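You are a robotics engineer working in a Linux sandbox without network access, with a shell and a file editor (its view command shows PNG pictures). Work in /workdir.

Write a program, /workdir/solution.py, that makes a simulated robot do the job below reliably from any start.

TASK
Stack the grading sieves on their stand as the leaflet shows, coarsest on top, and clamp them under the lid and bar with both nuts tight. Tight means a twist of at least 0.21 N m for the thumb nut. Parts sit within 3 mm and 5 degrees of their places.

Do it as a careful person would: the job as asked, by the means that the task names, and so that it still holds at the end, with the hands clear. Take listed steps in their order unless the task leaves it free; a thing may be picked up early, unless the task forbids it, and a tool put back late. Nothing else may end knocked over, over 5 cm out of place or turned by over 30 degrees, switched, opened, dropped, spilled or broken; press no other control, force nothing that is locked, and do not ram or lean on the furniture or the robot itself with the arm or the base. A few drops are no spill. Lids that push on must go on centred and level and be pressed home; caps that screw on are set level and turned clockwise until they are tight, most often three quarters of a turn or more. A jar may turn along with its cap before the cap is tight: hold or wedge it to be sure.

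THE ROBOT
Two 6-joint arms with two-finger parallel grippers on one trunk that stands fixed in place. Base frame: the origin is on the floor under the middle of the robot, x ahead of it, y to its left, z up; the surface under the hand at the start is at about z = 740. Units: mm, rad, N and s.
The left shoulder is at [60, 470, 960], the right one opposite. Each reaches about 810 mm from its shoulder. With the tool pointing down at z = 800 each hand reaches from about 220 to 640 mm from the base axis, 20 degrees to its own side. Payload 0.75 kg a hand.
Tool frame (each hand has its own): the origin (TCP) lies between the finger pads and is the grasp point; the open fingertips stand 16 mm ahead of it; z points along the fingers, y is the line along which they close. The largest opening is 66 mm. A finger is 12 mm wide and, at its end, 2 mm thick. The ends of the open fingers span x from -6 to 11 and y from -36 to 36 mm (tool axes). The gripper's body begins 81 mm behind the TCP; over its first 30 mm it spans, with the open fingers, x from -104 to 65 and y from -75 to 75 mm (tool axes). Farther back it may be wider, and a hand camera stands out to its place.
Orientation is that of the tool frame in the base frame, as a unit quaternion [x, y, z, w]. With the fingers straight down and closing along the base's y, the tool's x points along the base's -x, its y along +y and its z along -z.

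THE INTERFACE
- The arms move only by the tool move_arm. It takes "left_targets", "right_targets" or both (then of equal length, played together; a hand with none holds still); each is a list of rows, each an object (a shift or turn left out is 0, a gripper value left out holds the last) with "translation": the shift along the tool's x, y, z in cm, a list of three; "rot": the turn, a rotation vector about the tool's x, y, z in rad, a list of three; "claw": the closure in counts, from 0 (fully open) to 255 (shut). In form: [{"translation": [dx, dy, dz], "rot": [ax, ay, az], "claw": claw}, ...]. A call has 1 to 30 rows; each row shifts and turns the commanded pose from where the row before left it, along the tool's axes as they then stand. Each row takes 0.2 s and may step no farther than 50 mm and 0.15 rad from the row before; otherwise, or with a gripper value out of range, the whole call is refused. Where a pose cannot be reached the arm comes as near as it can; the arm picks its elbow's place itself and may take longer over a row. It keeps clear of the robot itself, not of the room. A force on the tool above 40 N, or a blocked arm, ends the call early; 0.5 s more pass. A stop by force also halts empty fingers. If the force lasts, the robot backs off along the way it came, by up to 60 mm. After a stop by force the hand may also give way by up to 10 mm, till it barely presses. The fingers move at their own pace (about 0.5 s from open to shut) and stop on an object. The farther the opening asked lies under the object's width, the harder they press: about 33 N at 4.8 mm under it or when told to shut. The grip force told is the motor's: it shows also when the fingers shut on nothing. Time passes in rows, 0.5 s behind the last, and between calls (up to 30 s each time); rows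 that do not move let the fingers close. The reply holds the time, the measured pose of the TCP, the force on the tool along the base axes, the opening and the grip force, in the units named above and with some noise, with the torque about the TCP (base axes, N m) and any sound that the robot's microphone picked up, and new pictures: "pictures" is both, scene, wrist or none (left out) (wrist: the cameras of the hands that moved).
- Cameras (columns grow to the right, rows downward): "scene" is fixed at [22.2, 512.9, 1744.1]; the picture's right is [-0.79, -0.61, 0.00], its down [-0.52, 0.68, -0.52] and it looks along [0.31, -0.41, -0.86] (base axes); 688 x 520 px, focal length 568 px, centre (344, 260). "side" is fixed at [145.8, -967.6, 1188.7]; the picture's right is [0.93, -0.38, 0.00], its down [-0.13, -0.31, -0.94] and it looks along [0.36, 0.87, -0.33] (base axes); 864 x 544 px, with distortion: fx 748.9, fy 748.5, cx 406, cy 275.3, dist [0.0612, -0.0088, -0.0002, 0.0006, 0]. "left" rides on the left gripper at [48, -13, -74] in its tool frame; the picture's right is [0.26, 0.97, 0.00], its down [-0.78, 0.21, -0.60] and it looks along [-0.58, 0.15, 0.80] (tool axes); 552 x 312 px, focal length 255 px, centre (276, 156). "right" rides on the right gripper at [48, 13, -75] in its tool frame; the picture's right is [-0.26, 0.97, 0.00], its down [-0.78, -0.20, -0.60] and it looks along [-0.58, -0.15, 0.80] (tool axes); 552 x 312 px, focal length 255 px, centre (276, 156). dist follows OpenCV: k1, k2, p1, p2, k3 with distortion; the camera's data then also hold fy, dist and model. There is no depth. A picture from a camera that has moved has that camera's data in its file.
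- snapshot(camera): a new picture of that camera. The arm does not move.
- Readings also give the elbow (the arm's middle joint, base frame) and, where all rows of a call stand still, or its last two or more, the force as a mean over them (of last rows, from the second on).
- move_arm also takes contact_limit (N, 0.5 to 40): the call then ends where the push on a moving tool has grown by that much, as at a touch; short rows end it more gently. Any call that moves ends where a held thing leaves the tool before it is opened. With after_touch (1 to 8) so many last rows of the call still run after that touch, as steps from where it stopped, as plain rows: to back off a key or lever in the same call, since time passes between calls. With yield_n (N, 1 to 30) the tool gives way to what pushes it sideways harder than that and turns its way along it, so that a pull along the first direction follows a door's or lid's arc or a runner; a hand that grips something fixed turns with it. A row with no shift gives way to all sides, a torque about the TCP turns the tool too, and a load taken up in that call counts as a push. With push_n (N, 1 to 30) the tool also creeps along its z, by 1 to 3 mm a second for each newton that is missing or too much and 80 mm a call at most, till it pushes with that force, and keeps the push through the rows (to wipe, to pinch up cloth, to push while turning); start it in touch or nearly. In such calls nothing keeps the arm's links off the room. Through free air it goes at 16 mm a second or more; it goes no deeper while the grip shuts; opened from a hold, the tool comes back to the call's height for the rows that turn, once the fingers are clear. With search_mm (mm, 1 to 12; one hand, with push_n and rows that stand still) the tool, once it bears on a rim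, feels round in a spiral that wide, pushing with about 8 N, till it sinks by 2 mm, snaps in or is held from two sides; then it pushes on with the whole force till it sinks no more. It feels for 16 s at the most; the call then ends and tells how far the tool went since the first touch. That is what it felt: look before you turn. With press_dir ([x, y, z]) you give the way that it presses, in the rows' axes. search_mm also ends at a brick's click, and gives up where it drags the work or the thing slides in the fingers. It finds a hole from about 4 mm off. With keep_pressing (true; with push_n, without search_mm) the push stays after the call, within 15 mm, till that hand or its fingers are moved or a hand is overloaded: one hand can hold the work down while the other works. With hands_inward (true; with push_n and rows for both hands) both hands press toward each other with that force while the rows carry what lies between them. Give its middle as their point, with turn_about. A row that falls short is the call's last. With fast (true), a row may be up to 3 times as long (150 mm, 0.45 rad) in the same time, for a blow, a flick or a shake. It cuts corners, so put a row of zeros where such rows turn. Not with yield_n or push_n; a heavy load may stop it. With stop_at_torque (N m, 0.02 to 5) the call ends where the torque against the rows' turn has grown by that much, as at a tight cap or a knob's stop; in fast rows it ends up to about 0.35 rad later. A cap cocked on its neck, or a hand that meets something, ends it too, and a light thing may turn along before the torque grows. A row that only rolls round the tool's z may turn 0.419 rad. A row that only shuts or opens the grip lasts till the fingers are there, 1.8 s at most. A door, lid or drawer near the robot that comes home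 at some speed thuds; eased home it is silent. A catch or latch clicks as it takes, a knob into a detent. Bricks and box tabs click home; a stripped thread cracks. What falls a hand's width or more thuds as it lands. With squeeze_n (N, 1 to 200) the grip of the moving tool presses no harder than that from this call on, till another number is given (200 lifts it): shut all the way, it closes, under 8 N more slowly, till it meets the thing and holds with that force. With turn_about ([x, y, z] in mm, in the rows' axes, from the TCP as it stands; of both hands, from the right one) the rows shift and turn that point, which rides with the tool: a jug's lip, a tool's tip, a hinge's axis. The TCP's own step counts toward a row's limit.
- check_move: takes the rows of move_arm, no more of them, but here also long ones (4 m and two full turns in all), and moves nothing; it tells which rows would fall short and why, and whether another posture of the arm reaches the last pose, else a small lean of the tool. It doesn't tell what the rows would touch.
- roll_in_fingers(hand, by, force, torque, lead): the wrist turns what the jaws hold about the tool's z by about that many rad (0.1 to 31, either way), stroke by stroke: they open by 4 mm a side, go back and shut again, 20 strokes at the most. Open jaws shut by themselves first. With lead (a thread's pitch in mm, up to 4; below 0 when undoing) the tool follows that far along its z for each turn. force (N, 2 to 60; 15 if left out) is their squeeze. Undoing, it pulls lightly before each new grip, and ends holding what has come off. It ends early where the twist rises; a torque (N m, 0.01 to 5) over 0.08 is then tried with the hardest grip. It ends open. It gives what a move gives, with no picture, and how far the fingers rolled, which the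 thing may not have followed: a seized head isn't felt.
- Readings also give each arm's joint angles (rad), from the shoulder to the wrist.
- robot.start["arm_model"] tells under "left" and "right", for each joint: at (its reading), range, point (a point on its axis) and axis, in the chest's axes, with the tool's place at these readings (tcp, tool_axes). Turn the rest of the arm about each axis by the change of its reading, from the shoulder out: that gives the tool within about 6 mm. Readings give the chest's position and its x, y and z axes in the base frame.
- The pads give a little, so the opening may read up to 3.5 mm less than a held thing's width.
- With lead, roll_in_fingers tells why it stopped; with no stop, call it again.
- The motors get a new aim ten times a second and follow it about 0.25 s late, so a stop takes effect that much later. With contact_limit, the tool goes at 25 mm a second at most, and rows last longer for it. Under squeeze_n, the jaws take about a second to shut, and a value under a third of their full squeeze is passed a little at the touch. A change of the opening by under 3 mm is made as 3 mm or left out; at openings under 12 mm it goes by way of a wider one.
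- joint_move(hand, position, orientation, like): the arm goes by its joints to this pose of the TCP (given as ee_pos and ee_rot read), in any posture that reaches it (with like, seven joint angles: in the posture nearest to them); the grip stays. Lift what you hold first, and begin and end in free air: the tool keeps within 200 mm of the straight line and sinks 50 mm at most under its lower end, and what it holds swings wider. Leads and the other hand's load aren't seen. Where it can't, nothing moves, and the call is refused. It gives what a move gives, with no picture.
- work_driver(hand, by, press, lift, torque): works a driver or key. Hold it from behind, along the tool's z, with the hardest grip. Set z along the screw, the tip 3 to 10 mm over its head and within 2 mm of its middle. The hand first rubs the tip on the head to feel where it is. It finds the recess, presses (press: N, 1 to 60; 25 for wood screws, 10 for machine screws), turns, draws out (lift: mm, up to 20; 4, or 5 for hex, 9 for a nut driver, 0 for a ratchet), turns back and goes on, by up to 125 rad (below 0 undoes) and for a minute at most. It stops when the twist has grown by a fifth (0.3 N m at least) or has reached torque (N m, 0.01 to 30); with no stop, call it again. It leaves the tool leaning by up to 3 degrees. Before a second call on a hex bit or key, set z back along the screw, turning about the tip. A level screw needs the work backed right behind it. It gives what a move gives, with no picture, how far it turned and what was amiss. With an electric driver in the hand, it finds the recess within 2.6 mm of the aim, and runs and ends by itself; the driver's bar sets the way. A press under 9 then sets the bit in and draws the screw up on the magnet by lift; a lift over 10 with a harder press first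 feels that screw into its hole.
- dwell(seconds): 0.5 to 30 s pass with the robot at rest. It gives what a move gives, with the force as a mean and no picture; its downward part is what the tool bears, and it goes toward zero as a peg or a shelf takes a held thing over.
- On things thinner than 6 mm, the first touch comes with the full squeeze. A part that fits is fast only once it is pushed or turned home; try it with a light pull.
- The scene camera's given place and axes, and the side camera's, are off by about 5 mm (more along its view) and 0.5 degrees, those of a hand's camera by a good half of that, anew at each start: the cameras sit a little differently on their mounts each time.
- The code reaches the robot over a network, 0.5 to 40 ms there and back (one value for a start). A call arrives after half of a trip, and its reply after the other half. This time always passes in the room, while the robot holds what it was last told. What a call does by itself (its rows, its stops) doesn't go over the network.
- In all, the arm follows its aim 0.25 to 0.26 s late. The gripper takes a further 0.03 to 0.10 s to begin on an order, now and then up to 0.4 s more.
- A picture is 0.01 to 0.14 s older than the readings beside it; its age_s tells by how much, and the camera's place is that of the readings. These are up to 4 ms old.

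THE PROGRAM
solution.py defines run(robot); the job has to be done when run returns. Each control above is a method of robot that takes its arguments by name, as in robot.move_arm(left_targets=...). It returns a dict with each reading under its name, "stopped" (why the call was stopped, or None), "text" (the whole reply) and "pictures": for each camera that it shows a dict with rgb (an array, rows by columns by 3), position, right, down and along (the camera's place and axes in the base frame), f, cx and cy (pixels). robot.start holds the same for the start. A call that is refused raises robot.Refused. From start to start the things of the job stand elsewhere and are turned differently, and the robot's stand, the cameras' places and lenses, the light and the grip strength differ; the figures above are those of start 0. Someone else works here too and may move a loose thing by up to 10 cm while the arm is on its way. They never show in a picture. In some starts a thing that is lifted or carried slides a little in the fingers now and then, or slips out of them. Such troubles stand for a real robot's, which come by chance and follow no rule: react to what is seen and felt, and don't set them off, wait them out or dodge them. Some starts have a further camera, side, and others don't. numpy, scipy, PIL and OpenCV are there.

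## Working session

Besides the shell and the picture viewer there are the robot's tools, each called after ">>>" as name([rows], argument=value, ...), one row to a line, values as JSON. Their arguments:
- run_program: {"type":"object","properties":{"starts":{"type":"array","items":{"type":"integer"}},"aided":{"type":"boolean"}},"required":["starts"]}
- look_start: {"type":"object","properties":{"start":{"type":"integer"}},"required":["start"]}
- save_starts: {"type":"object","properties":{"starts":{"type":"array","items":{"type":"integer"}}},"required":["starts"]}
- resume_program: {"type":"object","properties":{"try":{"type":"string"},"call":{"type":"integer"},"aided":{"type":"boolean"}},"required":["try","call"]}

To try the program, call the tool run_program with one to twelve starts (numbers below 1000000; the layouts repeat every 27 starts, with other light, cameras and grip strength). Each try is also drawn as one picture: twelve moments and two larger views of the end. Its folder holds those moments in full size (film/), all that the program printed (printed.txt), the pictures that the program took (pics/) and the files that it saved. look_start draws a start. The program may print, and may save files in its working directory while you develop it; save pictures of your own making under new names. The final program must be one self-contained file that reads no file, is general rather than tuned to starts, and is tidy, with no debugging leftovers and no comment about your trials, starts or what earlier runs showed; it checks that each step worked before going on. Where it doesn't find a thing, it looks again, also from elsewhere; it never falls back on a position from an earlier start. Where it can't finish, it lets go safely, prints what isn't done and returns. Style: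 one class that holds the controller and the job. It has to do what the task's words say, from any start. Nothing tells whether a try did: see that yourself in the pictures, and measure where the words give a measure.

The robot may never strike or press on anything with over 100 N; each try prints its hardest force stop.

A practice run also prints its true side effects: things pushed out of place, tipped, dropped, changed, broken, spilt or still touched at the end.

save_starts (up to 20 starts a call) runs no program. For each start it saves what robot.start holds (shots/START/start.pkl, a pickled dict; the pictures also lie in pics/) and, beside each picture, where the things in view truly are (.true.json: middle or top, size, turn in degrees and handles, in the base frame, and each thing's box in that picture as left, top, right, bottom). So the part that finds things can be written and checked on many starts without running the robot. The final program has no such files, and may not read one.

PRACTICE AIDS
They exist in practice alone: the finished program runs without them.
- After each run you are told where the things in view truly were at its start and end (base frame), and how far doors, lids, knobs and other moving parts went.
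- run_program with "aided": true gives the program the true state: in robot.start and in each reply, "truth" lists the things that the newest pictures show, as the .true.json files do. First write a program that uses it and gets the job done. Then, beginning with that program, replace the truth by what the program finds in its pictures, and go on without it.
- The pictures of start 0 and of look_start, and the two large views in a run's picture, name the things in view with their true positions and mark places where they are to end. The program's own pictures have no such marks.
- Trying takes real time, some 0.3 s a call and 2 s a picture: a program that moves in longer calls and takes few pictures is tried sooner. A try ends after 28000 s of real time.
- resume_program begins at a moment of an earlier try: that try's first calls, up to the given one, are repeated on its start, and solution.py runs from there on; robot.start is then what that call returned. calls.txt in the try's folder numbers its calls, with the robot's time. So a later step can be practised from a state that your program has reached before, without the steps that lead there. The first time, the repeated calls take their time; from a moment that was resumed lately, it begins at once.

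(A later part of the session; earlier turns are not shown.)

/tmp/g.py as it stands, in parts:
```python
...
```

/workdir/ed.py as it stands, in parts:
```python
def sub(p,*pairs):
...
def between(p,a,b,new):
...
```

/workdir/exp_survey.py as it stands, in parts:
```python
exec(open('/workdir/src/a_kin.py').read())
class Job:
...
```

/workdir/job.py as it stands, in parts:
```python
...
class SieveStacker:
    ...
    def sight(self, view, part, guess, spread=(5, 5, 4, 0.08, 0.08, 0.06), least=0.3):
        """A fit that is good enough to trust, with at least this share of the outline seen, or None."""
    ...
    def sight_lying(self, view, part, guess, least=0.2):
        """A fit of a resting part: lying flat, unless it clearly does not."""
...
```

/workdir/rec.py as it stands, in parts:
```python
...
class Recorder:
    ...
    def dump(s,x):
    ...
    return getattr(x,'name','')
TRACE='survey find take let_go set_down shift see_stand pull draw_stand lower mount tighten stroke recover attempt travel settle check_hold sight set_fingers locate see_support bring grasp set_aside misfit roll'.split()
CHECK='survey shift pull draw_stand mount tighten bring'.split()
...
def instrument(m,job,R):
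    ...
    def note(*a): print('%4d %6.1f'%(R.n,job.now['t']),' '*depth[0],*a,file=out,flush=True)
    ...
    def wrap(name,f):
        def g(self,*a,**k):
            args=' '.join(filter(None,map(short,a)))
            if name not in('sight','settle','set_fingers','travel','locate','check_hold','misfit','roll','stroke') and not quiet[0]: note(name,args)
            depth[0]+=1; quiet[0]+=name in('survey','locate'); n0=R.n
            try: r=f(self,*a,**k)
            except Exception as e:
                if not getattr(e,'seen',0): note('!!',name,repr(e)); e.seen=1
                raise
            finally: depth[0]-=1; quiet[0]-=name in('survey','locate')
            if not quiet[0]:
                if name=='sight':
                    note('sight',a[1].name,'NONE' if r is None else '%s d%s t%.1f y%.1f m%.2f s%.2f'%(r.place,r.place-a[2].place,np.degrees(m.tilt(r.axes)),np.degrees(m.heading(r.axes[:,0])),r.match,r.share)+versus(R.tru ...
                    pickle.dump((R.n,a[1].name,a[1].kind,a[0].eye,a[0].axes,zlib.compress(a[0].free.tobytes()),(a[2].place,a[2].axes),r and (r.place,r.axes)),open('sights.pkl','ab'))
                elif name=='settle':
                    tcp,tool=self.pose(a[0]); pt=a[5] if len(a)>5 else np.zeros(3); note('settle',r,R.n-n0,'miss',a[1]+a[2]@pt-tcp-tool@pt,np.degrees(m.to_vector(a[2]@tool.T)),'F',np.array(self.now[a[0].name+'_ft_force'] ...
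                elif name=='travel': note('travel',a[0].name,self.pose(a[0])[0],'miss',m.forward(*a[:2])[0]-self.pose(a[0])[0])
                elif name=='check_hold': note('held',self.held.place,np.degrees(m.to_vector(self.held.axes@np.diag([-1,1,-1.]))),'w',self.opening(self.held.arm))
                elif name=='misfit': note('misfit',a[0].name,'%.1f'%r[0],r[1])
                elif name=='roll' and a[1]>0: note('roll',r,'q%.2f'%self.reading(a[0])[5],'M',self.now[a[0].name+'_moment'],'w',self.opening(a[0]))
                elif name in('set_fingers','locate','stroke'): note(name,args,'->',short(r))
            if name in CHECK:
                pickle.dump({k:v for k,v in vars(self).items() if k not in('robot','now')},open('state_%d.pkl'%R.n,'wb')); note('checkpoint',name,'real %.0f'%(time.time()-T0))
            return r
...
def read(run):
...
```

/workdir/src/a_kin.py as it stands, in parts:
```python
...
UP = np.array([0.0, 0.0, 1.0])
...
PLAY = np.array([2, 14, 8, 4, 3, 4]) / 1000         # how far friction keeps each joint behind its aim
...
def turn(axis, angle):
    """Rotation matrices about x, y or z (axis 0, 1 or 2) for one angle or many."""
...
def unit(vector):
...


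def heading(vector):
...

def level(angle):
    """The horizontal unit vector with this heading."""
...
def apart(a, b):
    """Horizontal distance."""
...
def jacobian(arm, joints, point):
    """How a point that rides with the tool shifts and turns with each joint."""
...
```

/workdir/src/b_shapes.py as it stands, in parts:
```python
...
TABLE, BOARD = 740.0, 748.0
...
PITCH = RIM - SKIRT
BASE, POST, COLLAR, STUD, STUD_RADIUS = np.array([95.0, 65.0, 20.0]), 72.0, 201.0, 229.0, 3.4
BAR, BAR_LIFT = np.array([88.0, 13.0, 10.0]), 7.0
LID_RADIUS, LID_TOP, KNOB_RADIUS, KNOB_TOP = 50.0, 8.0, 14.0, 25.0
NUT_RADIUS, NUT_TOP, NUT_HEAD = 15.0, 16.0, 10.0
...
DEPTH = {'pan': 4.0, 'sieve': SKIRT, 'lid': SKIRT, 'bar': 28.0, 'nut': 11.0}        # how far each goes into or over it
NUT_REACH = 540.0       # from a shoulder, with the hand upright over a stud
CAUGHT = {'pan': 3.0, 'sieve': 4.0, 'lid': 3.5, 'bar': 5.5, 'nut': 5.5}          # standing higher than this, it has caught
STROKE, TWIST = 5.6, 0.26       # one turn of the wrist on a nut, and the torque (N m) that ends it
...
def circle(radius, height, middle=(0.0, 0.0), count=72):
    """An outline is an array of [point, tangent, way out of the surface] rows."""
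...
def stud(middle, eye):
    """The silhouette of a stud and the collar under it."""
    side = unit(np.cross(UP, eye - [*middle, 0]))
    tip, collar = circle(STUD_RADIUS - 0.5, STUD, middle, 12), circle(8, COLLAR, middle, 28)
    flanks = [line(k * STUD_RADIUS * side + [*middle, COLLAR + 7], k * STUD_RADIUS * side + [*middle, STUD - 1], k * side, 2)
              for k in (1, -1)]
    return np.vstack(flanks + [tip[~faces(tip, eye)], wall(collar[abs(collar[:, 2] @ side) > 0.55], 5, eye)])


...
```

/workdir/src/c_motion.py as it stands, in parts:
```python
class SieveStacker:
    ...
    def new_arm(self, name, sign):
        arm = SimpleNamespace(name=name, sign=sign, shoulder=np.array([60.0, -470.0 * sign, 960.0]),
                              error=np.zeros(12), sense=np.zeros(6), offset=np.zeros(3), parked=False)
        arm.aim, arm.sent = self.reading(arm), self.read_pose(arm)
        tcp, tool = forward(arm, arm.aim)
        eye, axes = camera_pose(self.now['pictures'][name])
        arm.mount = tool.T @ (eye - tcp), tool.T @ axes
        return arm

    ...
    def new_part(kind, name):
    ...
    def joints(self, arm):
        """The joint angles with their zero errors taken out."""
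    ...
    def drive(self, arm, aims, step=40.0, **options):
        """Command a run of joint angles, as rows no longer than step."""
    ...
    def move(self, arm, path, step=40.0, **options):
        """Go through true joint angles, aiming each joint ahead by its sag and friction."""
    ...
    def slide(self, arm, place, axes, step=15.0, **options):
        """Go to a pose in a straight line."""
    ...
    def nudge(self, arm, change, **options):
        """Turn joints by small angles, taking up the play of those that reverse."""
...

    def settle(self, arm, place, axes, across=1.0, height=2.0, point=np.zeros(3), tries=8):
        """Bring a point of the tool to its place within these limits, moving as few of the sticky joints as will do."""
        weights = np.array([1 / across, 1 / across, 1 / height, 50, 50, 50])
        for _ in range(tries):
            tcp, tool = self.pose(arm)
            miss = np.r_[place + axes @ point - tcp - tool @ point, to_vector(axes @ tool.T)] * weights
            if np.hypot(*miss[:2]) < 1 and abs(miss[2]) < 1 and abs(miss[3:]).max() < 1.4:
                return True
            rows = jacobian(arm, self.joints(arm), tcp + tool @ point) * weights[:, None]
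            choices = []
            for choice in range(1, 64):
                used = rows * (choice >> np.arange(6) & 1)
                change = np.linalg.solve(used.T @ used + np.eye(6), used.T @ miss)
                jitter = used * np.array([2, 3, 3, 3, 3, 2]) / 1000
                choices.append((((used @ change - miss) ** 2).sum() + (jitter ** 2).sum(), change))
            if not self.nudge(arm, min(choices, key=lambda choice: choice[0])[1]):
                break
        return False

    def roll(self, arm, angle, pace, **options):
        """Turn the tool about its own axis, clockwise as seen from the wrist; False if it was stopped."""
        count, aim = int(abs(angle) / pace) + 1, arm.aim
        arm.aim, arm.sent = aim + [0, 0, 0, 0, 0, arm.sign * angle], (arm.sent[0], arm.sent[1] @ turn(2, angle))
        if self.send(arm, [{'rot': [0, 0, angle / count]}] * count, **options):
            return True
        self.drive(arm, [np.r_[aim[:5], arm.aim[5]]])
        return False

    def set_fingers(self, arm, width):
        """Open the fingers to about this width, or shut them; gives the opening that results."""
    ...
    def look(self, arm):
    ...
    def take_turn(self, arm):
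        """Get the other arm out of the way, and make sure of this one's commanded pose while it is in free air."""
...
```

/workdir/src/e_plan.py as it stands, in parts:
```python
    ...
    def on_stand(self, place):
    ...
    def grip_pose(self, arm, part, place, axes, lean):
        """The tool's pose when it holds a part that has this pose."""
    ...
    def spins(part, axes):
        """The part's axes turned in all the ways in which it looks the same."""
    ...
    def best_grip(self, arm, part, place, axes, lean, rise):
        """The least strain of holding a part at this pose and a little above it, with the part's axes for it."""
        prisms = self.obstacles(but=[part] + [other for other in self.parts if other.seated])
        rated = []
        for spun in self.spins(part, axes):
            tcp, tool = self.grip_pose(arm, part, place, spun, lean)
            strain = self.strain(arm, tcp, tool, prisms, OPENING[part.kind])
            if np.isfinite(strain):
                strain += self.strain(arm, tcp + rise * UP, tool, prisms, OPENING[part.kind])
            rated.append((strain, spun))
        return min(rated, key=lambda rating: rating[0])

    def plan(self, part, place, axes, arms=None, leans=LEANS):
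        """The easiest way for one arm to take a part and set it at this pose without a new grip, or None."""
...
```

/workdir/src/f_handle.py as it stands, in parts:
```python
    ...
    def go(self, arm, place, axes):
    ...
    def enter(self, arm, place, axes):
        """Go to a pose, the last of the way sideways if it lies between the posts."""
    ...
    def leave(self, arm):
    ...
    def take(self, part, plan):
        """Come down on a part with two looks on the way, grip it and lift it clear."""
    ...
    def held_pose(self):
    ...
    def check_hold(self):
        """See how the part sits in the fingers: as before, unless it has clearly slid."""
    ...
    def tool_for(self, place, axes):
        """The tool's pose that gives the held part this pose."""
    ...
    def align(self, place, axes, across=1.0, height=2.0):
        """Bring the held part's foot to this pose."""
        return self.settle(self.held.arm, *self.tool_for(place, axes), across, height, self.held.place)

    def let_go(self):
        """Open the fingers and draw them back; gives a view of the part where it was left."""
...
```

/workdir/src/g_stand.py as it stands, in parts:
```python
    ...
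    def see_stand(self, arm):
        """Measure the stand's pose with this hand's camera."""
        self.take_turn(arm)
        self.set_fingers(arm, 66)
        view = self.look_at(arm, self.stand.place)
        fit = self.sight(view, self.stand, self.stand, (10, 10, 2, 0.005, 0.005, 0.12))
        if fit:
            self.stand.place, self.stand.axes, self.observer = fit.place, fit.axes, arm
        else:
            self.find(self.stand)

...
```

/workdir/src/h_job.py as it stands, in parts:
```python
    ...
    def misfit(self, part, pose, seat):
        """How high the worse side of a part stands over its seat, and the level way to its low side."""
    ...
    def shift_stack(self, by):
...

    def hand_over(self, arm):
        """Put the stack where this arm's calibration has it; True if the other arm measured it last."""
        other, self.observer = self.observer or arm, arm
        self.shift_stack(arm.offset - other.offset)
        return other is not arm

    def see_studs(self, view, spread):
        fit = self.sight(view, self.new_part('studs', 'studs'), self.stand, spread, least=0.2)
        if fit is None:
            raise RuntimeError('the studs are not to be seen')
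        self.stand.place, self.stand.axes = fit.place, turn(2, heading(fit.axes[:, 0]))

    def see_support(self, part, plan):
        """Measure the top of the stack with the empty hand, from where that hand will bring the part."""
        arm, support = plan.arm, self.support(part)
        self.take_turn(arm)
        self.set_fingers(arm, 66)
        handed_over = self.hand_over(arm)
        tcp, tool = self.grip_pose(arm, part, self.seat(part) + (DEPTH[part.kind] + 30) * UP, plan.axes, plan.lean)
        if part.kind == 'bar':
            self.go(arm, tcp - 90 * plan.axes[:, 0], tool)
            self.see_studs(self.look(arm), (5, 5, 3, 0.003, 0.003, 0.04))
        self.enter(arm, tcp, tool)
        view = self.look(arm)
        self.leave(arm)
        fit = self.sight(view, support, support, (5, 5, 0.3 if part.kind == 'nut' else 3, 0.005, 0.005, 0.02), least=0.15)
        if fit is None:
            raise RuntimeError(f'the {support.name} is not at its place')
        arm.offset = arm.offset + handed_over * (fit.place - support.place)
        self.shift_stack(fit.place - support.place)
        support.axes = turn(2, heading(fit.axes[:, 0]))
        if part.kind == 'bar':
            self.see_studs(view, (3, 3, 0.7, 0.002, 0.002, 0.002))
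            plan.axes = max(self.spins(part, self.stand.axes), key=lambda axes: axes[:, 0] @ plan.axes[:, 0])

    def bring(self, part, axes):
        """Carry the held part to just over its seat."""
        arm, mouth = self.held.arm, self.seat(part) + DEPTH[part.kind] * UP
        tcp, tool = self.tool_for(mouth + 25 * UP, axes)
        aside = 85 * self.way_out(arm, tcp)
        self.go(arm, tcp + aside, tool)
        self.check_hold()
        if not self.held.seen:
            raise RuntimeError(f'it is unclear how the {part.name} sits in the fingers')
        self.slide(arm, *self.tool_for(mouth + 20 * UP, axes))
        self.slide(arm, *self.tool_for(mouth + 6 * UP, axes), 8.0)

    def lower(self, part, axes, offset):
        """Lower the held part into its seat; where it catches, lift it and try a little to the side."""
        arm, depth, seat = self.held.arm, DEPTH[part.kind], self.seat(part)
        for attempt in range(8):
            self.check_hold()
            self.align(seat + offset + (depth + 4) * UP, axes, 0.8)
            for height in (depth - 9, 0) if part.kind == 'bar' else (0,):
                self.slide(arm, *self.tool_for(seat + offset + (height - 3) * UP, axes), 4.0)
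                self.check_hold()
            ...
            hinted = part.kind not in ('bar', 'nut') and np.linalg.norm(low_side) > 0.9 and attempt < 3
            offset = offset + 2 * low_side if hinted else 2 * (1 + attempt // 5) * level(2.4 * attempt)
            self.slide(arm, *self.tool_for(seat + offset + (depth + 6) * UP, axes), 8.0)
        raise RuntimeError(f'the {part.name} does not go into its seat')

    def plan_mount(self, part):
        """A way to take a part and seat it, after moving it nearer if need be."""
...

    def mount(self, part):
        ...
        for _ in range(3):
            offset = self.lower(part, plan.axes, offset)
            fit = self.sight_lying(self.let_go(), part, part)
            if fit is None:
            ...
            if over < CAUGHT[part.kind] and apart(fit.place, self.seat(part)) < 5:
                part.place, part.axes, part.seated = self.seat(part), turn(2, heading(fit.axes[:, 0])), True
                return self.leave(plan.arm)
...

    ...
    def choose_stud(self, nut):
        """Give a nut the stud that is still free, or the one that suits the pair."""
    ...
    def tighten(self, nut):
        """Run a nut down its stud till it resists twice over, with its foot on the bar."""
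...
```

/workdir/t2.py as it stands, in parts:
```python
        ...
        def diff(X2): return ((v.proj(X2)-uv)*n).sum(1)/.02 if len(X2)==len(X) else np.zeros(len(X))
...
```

View /workdir/v/a.png

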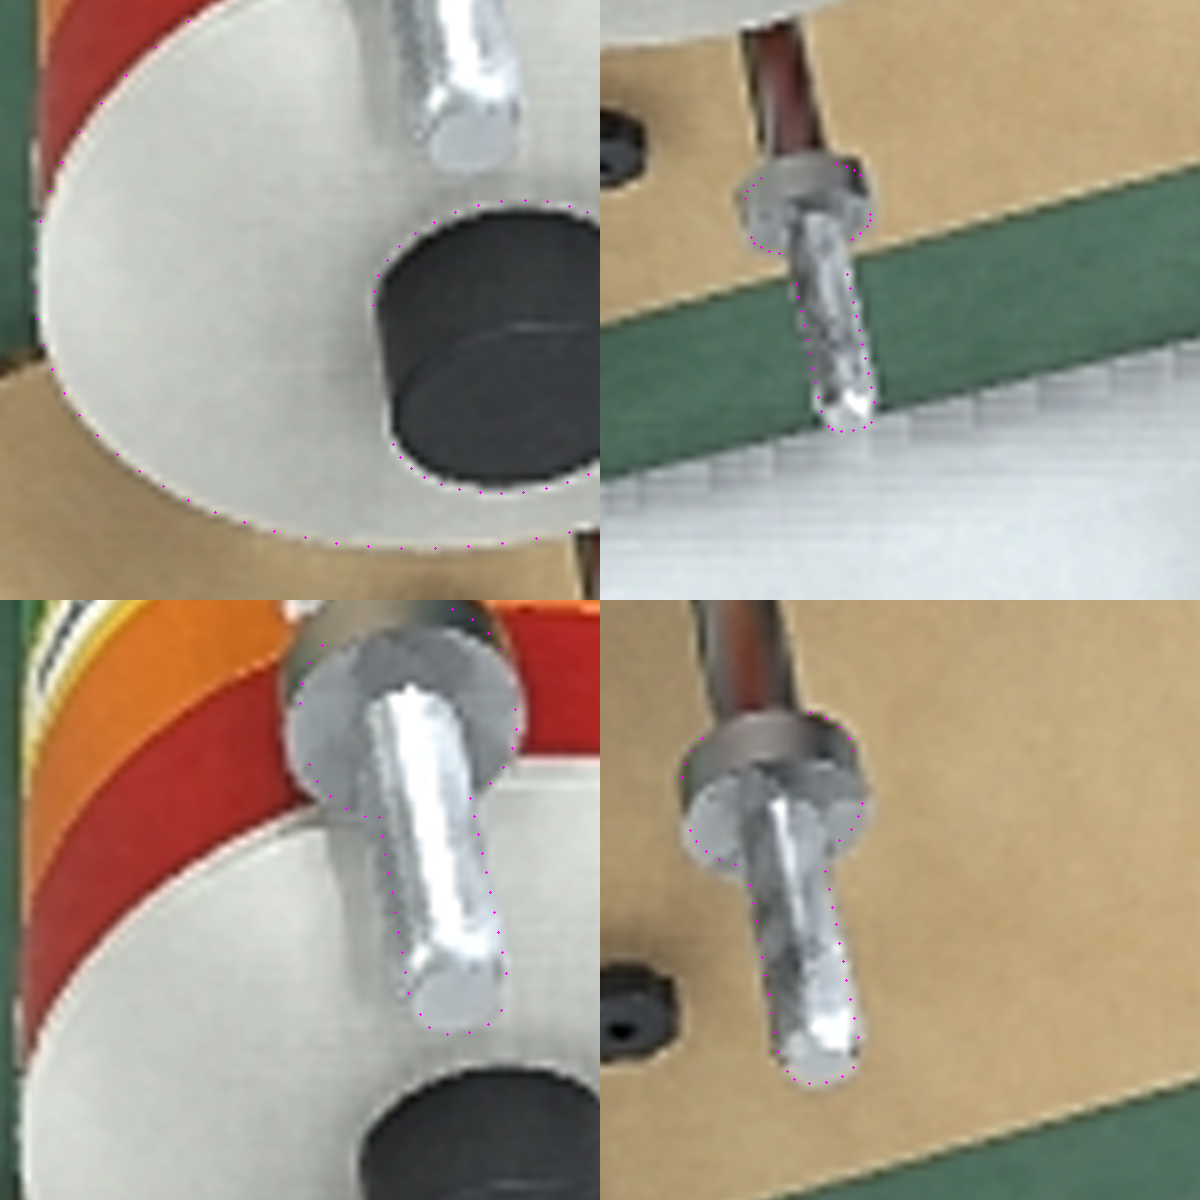

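```bash
cd /workdir; cat > /tmp/e.py <<'E'
import sys; sys.path.insert(0,'/workdir')
from ed import *
sub('b_shapes.py',"229.0, 3.4","229.0, 3.5","circle(8, COLLAR, middle, 28)","circle(8.7, COLLAR, middle, 28)","50.0, 8.0, 14.0, 25.0","50.0, 8.0, 13.5, 25.0",
"'bar': 5.5, 'nut': 5.5} ","'bar': 4.0, 'nut': 5.5} ")
sub('c_motion.py',"offset=np.zeros(3), parked","offset=None, parked",
"across=1.0, height=2.0, point=np.zeros(3), tries=8):","across=1.0, height=2.0, point=np.zeros(3), yaw=0.03, tries=6):",
"1 / height, 50, 50, 50])","1 / height, 50, 50, 1.4 / yaw])",
"""    def roll(self""",'''    def spiral(self, arm, point, radii, sink):
        """Lead a point of the tool twice round a level spiral by the arm's finer joints, while it sinks a little."""
        tcp, tool = self.pose(arm)
        rows = jacobian(arm, self.joints(arm), tcp + tool @ point)
        fine = np.linalg.pinv(rows * np.c_[[1, 1, 0.3, 30, 30, 150]] * [1, 0, 0, 1, 1, 1])[:, :3]
        shares = np.linspace(0, 1, 25)
        ring = np.interp(shares, (0, 1), radii)[:, None] * turn(2, 4 * np.pi * shares)[..., 0]
        path = (ring - ring[0]) @ fine.T - sink * np.outer(shares, np.linalg.pinv(rows)[:, 2])
        senses = np.where([1, 0, 0, 1, 1, 1], np.sign(np.diff(path, axis=0)), arm.sense)
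        aims = arm.aim + path[1:] + 0.7 * (senses - arm.sense) * PLAY
        arm.sense = senses[-1]
        self.drive(arm, aims)

    def roll(self''')
sub('f_handle.py',"""        return self.settle(self.held.arm, *self.tool_for(place, axes), across, height, self.held.place)""",
"""        yaw = 0.005 if self.held.part.kind == 'bar' else 0.03
        return self.settle(self.held.arm, *self.tool_for(place, axes), across, height, self.held.place, yaw)""")
sub('e_plan.py',"""        for spun in self.spins(part, axes):
""","""        for spun in axes @ turn(2, [0, np.pi]) if part.kind == 'lid' and self.on_stand(place) else self.spins(part, axes):
""")
sub('g_stand.py',"self.stand.place, self.stand.axes, self.observer = fit.place, fit.axes, arm","self.stand.place, self.stand.axes = fit.place, fit.axes")
between('h_job.py','    def hand_over(','    def bring(','''    def hand_over(self, arm):
        """Put the stack where this arm's calibration has it."""
        if arm.offset is not None:
            self.shift_stack(arm.offset - self.observer.offset)
            self.observer = arm

    def see_top(self, view, support, spread):
        """Measure the top of the stack, and move all of the stack with it; gives that move."""
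        fit = self.sight(view, support, support, spread, least=0.15)
        if fit is None:
            raise RuntimeError(f'the {support.name} is not at its place')
        moved, support.axes = fit.place - support.place, turn(2, heading(fit.axes[:, 0]))
        self.shift_stack(moved)
        return moved

    def see_support(self, part, plan):
        """Measure what a part is to rest on with the empty hand, from where that hand will bring the part."""
        arm, support, stand = plan.arm, self.support(part), self.stand
        self.take_turn(arm)
        self.set_fingers(arm, 66)
        self.hand_over(arm)
        tcp, tool = self.grip_pose(arm, part, self.seat(part) + (DEPTH[part.kind] + 30) * UP, plan.axes, plan.lean)
        spread, axis = (5, 5, 0.3 if part.kind == 'nut' else 3, 0.005, 0.005, 0.02), stand.place
        if part.kind in ('lid', 'bar'):
            self.go(arm, (tcp - 90 * plan.axes[:, 0]) * [1, 1, 0] + (TABLE + STUD + 48) * UP, tool)
            view = self.look(arm)
            self.see_top(view, support, spread)
            studs = self.sight(view, self.new_part('studs', 'studs'), stand, (3, 3, 1, 0.002, 0.002, 0.04), least=0.2)
            if studs:
                stand.place, stand.axes = np.r_[studs.place[:2], stand.place[2]], turn(2, heading(studs.axes[:, 0]))
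                plan.axes = stand.axes @ turn(2, np.pi * (stand.axes[:, 0] @ plan.axes[:, 0] < 0))
        self.enter(arm, tcp, tool)
        view = self.look(arm)
        self.leave(arm)
        moved = self.see_top(view, support, spread)
        if arm.offset is None:
            arm.offset, self.observer = moved + (self.observer.offset if self.observer else 0), arm
        elif part.kind in ('pan', 'sieve') and support is not stand:
            lean = (support.place - axis) * [1, 1, 0]
            stand.place = np.r_[axis[:2], stand.place[2]] + unit(lean) * max(np.linalg.norm(lean) - 3, 0)

''')
between('h_job.py','    def lower(','    def plan_mount(','''    def nest(self, part, axes, offset):
        """Lower the held part into its support, trying a little aside where it catches, and true it over the stand."""
        arm, seat = self.held.arm, self.seat(part)
        mouth = seat + DEPTH[part.kind] * UP
        for attempt in range(8):
            self.check_hold()
            self.align(mouth + offset + 4 * UP, axes, 0.9)
            self.slide(arm, *self.tool_for(seat + offset - 2 * UP, axes), 4.0)
            self.check_hold()
            pose = self.held_pose()
            over, low_side = self.misfit(part, pose, seat)
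            if over < CAUGHT[part.kind]:
                if part.kind != 'pan' and apart(pose.place, self.stand.place) > 1.2:
                    self.sway(arm, (self.stand.place - pose.place) * [1, 1, 0])
                return
            hinted = np.linalg.norm(low_side) > 0.9 and attempt < 3
            offset = offset + 2 * low_side if hinted else 2 * (1 + attempt // 5) * level(2.4 * attempt)
            self.slide(arm, *self.tool_for(mouth + offset + 6 * UP, axes), 8.0)
        raise RuntimeError(f'the {part.name} does not go into its seat')

    def slip_on(self, part, axes):
        """Slip the held bar or nut over the studs, feeling round for them on their tips."""
        arm, seat = self.held.arm, self.seat(part)
        mouth = seat + DEPTH[part.kind] * UP
        for attempt in range(5):
            aim = mouth + 2.5 * (attempt > 1) * level(2.1 * attempt)
            self.check_hold()
            self.align(aim + 4 * UP, axes, 0.9)
            self.slide(arm, *self.tool_for(aim - 4 * UP, axes), 4.0)
            for radius in (0, 1.6, 3.2):
                self.spiral(arm, radius, radius + 1.6, 2.0)
                place = self.held_pose().place
                if place[2] < mouth[2] - 4.5:
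                    self.slide(arm, *self.tool_for(np.r_[place[:2], seat[2] - 3], axes), 4.0)
                    self.check_hold()
                    if self.misfit(part, self.held_pose(), seat)[0] < DEPTH[part.kind] / 2:
                        return
                    break
            self.slide(arm, *self.tool_for(np.r_[place[:2], mouth[2] + 6], axes), 6.0)
        raise RuntimeError(f'the {part.name} does not go over the stud')

''')
sub('h_job.py',"""            offset = self.lower(part, plan.axes, offset)
""","""            if part.kind in ('bar', 'nut'):
                self.slip_on(part, plan.axes)
            else:
                self.nest(part, plan.axes, offset)
""","""                part.place, part.axes, part.seated = self.seat(part), turn(2""","""                part.place, part.axes, part.seated = np.r_[fit.place[:2], self.seat(part)[2]], turn(2""",
"offset = offset + 2 * low_side\n            self.grasp","offset = offset + 1.5 * low_side\n            self.grasp")
between('c_motion.py','    def spiral(','    def roll(self','''    def fine_moves(self, arm):
        """The joint changes that shift the held part by 1 mm along x, y and z; the level ones by the finer joints alone."""
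        rows = jacobian(arm, self.joints(arm), self.held_pose().place)
        fine = np.linalg.pinv(rows * np.c_[[1, 1, 0.3, 30, 30, 150]] * FINE)
        return np.array([fine[:, 0] * FINE, fine[:, 1] * FINE, np.linalg.pinv(rows)[:, 2]])

    def sway(self, arm, shift):
        """Move the held part sideways by a few millimetres at most."""
        self.nudge(arm, unit(shift) * min(np.linalg.norm(shift), 4) @ self.fine_moves(arm))

    def spiral(self, arm, inner, outer, sink):
        """Lead the held part twice round a level spiral, while it sinks a little."""
        shares = np.linspace(0, 1, 25)[:, None]
        ring = (inner + shares * (outer - inner)) * turn(2, 4 * np.pi * shares[:, 0])[..., 0] - sink * shares * UP
        path = (ring - ring[0]) @ self.fine_moves(arm)
        senses = np.where(FINE, np.sign(np.diff(path, axis=0)), arm.sense)
        aims = arm.aim + path[1:] + 0.7 * (senses - arm.sense) * PLAY
        arm.sense = senses[-1]
        self.drive(arm, aims)

''')
sub('a_kin.py',"STILL =","FINE = np.array([1, 0, 0, 1, 1, 1])                 # the joints that follow small moves\nSTILL =")
s=open('/workdir/rec.py').read()
s=s.replace("draw_stand lower mount","draw_stand nest slip_on spiral sway mount").replace("'misfit','roll','stroke') and","'misfit','roll','stroke','spiral') and")
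s=s.replace("                elif name=='misfit'","                elif name=='spiral': note('spiral',a[1],self.held_pose().place-self.seat(self.held.part),'F',np.array(self.now[a[0].name+'_ft_force']))\n                elif name=='misfit'")
open('/workdir/rec.py','w').write(s)
E
python /tmp/e.py; python build.py; python /tmp/g.py
cat > solution.py <<'E'
import sys; sys.path.insert(0,'/workdir')
import rec, numpy as np, time, pickle
def do(j,m):
    R=j.robot; UP=m.UP
    j.arms[1].offset=np.zeros(3); j.arms[0].offset=np.array([1.,-2,1.]); j.observer=j.arms[1]; j.stand.place=np.array([408.3,4.3,736.5])
    def true(k,near): 
        T=[t for t in R.truth if t['name'].endswith(k)]
        if not T: return None
        t=min(T,key=lambda t:np.linalg.norm(t['centre']-near)); return t['centre'],t['tilt'],t['yaw']
    def series(part,axes,offs):
        arm=j.held.arm; seat=j.seat(part); mouth=seat+m.DEPTH[part.kind]*UP
        for off in offs:
            aim=mouth+off; j.align(aim+4*UP,axes,.9); j.slide(arm,*j.tool_for(aim-4*UP,axes),4.); j.check_hold(); a=true(part.kind,seat); zs=[j.held_pose().place[2]-mouth[2]]
            for r in (0,1.6,3.2):
                j.spiral(arm,r,r+1.6,2.); p=j.held_pose().place; zs.append(p[2]-mouth[2])
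                if zs[-1]<-4.5: break
            j.check_hold(); print(part.kind,off,'from',a,'to',true(part.kind,seat),'stand',true('stand',seat),np.array(zs),flush=True)
            j.slide(arm,*j.tool_for(np.r_[p[:2],mouth[2]+6],axes),6.)
        j.slip_on(part,axes)
        fit=j.sight_lying(j.let_go(),part,part); print('released',true(part.kind,j.seat(part)),fit and fit.place-j.seat(part))
        part.place,part.axes,part.seated=j.seat(part),m.turn(2,m.heading((fit or part).axes[:,0])),True
        pickle.dump({k:v for k,v in vars(j).items() if k not in('robot','now')},open('state_%d.pkl'%R.n,'wb'))
    bar=j.layers[-1]; axes=max(j.spins(bar,j.stand.axes),key=lambda a:a[:,0]@j.held_pose().axes[:,0])
    series(bar,axes,[(2,0,0),(-2,-2,0),(0,3,0),(3,-2,0),(-3,1,0)])
    for nut,offs in zip(j.nuts,([(2,0,0),(-2,2,0),(0,-3,0),(3,2,0)],[])):
        j.choose_stud(nut); plan=j.plan_mount(nut); j.see_support(nut,plan); j.take(nut,plan); j.bring(nut,plan.axes)
        series(nut,plan.axes,offs); j.tighten(nut)
def run(robot): rec.run(robot,do,('018',466))
E
```

```text
447 lid [411.4   2.5 912.8] m0.95 s0.95 [0.1 0.3 0.3]  err[-1.6  3.5 -1.7] T0/122.0
447 studs [408.    5.1 736.4] m0.77 s0.77 [0.2 0.9 0.7]  err[-2.1  4.2 -3.1] T0/-98.0
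449 lid [412.    2.1 912. ] m1.00 s0.68 [0.1 0.2 0.3]  err[-1.   3.1 -2.5] T0/122.0
449 studs [408.1   1.1 738.2] m0.98 s0.48 [0.8 1.3 1. ]  err[-2.   0.1 -1.3] T0/-98.0
529 lid [408.6   4.7 912.4] m0.96 s0.90 [0.1 0.3 0.3]  err[-1.4  2.7 -2.1] T0/120.0
529 studs [406.    7.6 735.3] m0.60 s0.60 [0.2 0.9 0.7]  err[-2.   4.7 -4.2] T0/-100.0
531 lid [408.3   4.7 911.9] m1.00 s0.66 [0.1 0.2 0.3]  err[-1.7  2.7 -2.6] T0/120.0
531 studs [404.8   3.4 738.1] m0.86 s0.42 [0.8 1.3 1. ]  err[-3.2  0.4 -1.4] T0/-100.0
```

>>> resume_program(try="018_start0", call=466, aided=true)

```text
start 0: the program ran to its end; ended at 982 s after 91 calls; force stops 0; side effects: sieve bar is still touched; picture: runs/020_start0/film.png
truly, at the start (base frame, mm): sieve stand middle [564.0, 32.0, 854.0], turned -87.0 degrees; catch pan middle [457.0, -235.0, 762.0], turned -88.0 degrees; grading sieve middle [368.0, 417.0, 762.0], turned -130.0 degrees; grading sieve middle [461.0, -371.0, 762.0], turned -88.0 degrees; grading sieve middle [648.0, 413.0, 762.0], turned 162.0 degrees; grading sieve middle [403.0, -69.0, 754.0], turned -35.0 degrees; grading sieve middle [468.0, 258.0, 762.0], turned -89.0 degrees; grading sieve middle [603.0, 260.0, 762.0], turned -89.0 degrees; sieve lid middle [646.0, -412.0, 760.0], turned 40.0 degrees; clamp bar middle [359.0, -306.0, 760.0], turned -88.0 degrees; thumb nut middle [443.0, 108.0, 748.0], turned -97.0 degrees; thumb nut middle [428.0, 38.0, 748.0], turned -37.0 degrees; parts board middle [494.0, -302.0, 747.0], turned -88.0 degrees; parts board middle [502.0, 327.0, 744.0], turned -89.0 degrees
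truly, at the end (base frame, mm): sieve stand middle [412.0, -2.0, 854.0], turned -100.0 degrees; catch pan middle [413.0, -2.0, 774.0], turned 4.0 degrees; grading sieve middle [413.0, -2.0, 796.0], turned 119.0 degrees; grading sieve middle [413.0, -3.0, 818.0], turned 5.0 degrees; grading sieve middle [414.0, -3.0, 840.0], turned 157.0 degrees; grading sieve middle [414.0, -3.0, 862.0], turned 27.0 degrees; grading sieve middle [415.0, -3.0, 884.0], turned 159.0 degrees; grading sieve middle [415.0, -3.0, 906.0], turned -107.0 degrees; sieve lid middle [416.0, -3.0, 927.0], turned 120.0 degrees; clamp bar middle [411.0, 5.0, 978.0], turned -98.0 degrees; thumb nut middle [522.0, 343.0, 756.0], turned -66.0 degrees; thumb nut middle [378.0, 206.0, 756.0], turned 28.0 degrees; parts board middle [502.0, 327.0, 744.0], turned -89.0 degrees; parts board middle [494.0, -302.0, 747.0], turned -88.0 degrees; leaflet middle [798.0, 13.0, 873.0], turned -94.0 degrees
bar (2, 0, 0) from ([410.0, -1.0, 970.0], 0, -97.0) to ([411.0, 0.0, 969.0], 1, -98.0) stand ([410.0, 0.0, 854.0], 0, -98.0) [-4.7 -1.9 -5. ]
bar (-2, -2, 0) from ([407.0, -1.0, 974.0], 0, -98.0) to ([408.0, -2.0, 973.0], 2, -96.0) stand ([412.0, -2.0, 854.0], 0, -100.0) [-0.6  0.2  1.  -1.5]
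bar (0, 3, 0) from ([410.0, 4.0, 974.0], 0, -98.0) to ([410.0, 3.0, 974.0], 1, -99.0) stand ([412.0, -2.0, 854.0], 0, -100.0) [-0.  -0.3  0.6  0.1]
bar (3, -2, 0) from ([413.0, 0.0, 974.0], 1, -98.0) to ([414.0, -2.0, 969.0], 4, -98.0) stand ([412.0, -2.0, 854.0], 0, -100.0) [-0.6 -4.9]
bar (-3, 1, 0) from ([408.0, 3.0, 974.0], 0, -98.0) to ([410.0, 6.0, 974.0], 1, -98.0) stand ([412.0, -2.0, 854.0], 0, -100.0) [-0.4 -0.  -0.3 -0.7]
Traceback (most recent call last):
  File "/workdir/rec.py", line 75, in run
    try: do(job,m) if do else job.work()
         ~~^^^^^^^
  File "solution.py", line 24, in do
    series(bar,axes,[(2,0,0),(-2,-2,0),(0,3,0),(3,-2,0),(-3,1,0)])
    ~~~~~~^^^^^^^^^^^^^^^^^^^^^^^^^^^^^^^^^^^^^^^^^^^^^^^^^^^^^^^^
  File "solution.py", line 19, in series
    j.slip_on(part,axes)
    ~~~~~~~~~^^^^^^^^^^^
  File "/workdir/rec.py", line 46, in g
    try: r=f(self,*a,**k)
           ~^^^^^^^^^^^^^
  File "/workdir/runs/020_start0/job.py", line 1483, in slip_on
    raise RuntimeError(f'the {part.name} does not go over the stud')
RuntimeError: the bar does not go over the stud

real 647 s cpu 3 s
```

```bash
cd /workdir; wc -l src/*.py; nproc; cat rec.py
```

```text
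  127 src/a_kin.py
  248 src/b_shapes.py
  194 src/c_motion.py
  331 src/d_vision.py
  154 src/e_plan.py
  186 src/f_handle.py
  124 src/g_stand.py
  266 src/h_job.py
 1630 total
2
"""development recorder: runs a copy of the job, pickles every call, traces methods, saves checkpoints"""
import pickle, shutil, importlib.util, time, traceback, glob, numpy as np, zlib, os
np.set_printoptions(suppress=True,precision=1,linewidth=220)
class Recorder:
    def __init__(s,robot,n=0):
        s.robot=robot; s.start=robot.start; s.Refused=robot.Refused; s.f=open('log.pkl','wb'); s.n=n; s.truth=[]; s.note=lambda *a:None; s.dump(('start',{},robot.start))
    def dump(s,x):
        pickle.dump(x,s.f); s.f.flush()
        if isinstance(x[2],dict) and x[2].get('truth'): s.truth=x[2]['truth']
    def __getattr__(s,name):
        def call(**kw):
            s.n+=1
            try: r=getattr(s.robot,name)(**kw)
            except s.Refused as e: s.dump((name,kw,str(e))); s.note('REFUSED',e); raise
            s.dump((name,kw,r))
            if r.get('stopped'): s.note('STOPPED',r['stopped'])
            snd=[l for l in r.get('text','').split('\n') if 'sound' in l.lower() or 'heard' in l.lower()]
            if snd: s.note('SOUND',*snd)
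            return r
        return call
def module(path):
    spec=importlib.util.spec_from_file_location('job',path); m=importlib.util.module_from_spec(spec); spec.loader.exec_module(m); return m
HALF=dict(sieve=14.5,pan=14.5,lid=12.5,bar=5,nut=8,stand=114.5,studs=114.5)
def versus(T,part,pose):
    c=pose.place+HALF[part.kind]*pose.axes[:,2]; T=[t for t in T if t['name'].split()[-1]==part.kind.replace('studs','stand')]
    if not T: return ''
    t=min(T,key=lambda t:np.linalg.norm(t['centre']-c)); return ' err%s T%s/%s'%(c-t['centre'],t.get('tilt'),t.get('yaw'))
def short(x):
    if isinstance(x,np.ndarray): return str(x) if x.shape==(3,) else ''
    if isinstance(x,(float,np.floating)): return '%.2f'%x
    if isinstance(x,(bool,np.bool_,int,str)): return str(x)
    if hasattr(x,'lean'): return 'plan(%s lean %.0f strain %.1f)'%(x.arm.name,np.degrees(x.lean),x.strain)
    return getattr(x,'name','')
TRACE='survey find take let_go set_down shift see_stand pull draw_stand nest slip_on spiral sway mount tighten stroke recover attempt travel settle check_hold sight set_fingers locate see_support bring grasp set_aside misfit roll'.split()
CHECK='survey shift pull draw_stand mount tighten bring'.split()
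T0=time.time()
def instrument(m,job,R):
    out=open('trace.txt','w'); depth=[0]; quiet=[0]
    def note(*a): print('%4d %6.1f'%(R.n,job.now['t']),' '*depth[0],*a,file=out,flush=True)
    R.note=note; m.note=note
    def wrap(name,f):
        def g(self,*a,**k):
            args=' '.join(filter(None,map(short,a)))
            if name not in('sight','settle','set_fingers','travel','locate','check_hold','misfit','roll','stroke','spiral') and not quiet[0]: note(name,args)
            depth[0]+=1; quiet[0]+=name in('survey','locate'); n0=R.n
            try: r=f(self,*a,**k)
            except Exception as e:
                if not getattr(e,'seen',0): note('!!',name,repr(e)); e.seen=1
                raise
            finally: depth[0]-=1; quiet[0]-=name in('survey','locate')
            if not quiet[0]:
                if name=='sight':
                    note('sight',a[1].name,'NONE' if r is None else '%s d%s t%.1f y%.1f m%.2f s%.2f'%(r.place,r.place-a[2].place,np.degrees(m.tilt(r.axes)),np.degrees(m.heading(r.axes[:,0])),r.match,r.share)+versus(R.truth,a[1],r))
                    pickle.dump((R.n,a[1].name,a[1].kind,a[0].eye,a[0].axes,zlib.compress(a[0].free.tobytes()),(a[2].place,a[2].axes),r and (r.place,r.axes)),open('sights.pkl','ab'))
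                elif name=='settle':
                    tcp,tool=self.pose(a[0]); pt=a[5] if len(a)>5 else np.zeros(3); note('settle',r,R.n-n0,'miss',a[1]+a[2]@pt-tcp-tool@pt,np.degrees(m.to_vector(a[2]@tool.T)),'F',np.array(self.now[a[0].name+'_ft_force']))
                elif name=='travel': note('travel',a[0].name,self.pose(a[0])[0],'miss',m.forward(*a[:2])[0]-self.pose(a[0])[0])
                elif name=='check_hold': note('held',self.held.place,np.degrees(m.to_vector(self.held.axes@np.diag([-1,1,-1.]))),'w',self.opening(self.held.arm))
                elif name=='spiral': note('spiral',a[1],self.held_pose().place-self.seat(self.held.part),'F',np.array(self.now[a[0].name+'_ft_force']))
                elif name=='misfit': note('misfit',a[0].name,'%.1f'%r[0],r[1])
                elif name=='roll' and a[1]>0: note('roll',r,'q%.2f'%self.reading(a[0])[5],'M',self.now[a[0].name+'_moment'],'w',self.opening(a[0]))
                elif name in('set_fingers','locate','stroke'): note(name,args,'->',short(r))
            if name in CHECK:
                pickle.dump({k:v for k,v in vars(self).items() if k not in('robot','now')},open('state_%d.pkl'%R.n,'wb')); note('checkpoint',name,'real %.0f'%(time.time()-T0))
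            return r
        return g
    for name in TRACE:
        if hasattr(m.SieveStacker,name): setattr(m.SieveStacker,name,wrap(name,getattr(m.SieveStacker,name)))
def run(robot,do=None,resume=None):
    shutil.copy('/workdir/job.py','job.py'); t=time.time(); c=time.process_time(); m=module('job.py'); R=Recorder(robot,resume[1] if resume else 0)
    if resume:
        job=m.SieveStacker.__new__(m.SieveStacker); job.__dict__.update(pickle.load(open(folder(resume[0])+'/state_%d.pkl'%resume[1],'rb'))); job.robot,job.now=R,R.start
    else: job=m.SieveStacker(R)
    instrument(m,job,R)
    try: do(job,m) if do else job.work()
    except Exception: print(traceback.format_exc()[-700:])
    print('real %.0f s cpu %.0f s'%(time.time()-t,time.process_time()-c))
def folder(run): return sorted(glob.glob(f'/workdir/runs/{run}*'))[-1]
def read(run):
    f=open(folder(run)+'/log.pkl','rb'); L=[]
    while True:
        try: L.append(pickle.load(f))
        except EOFError: return L
```

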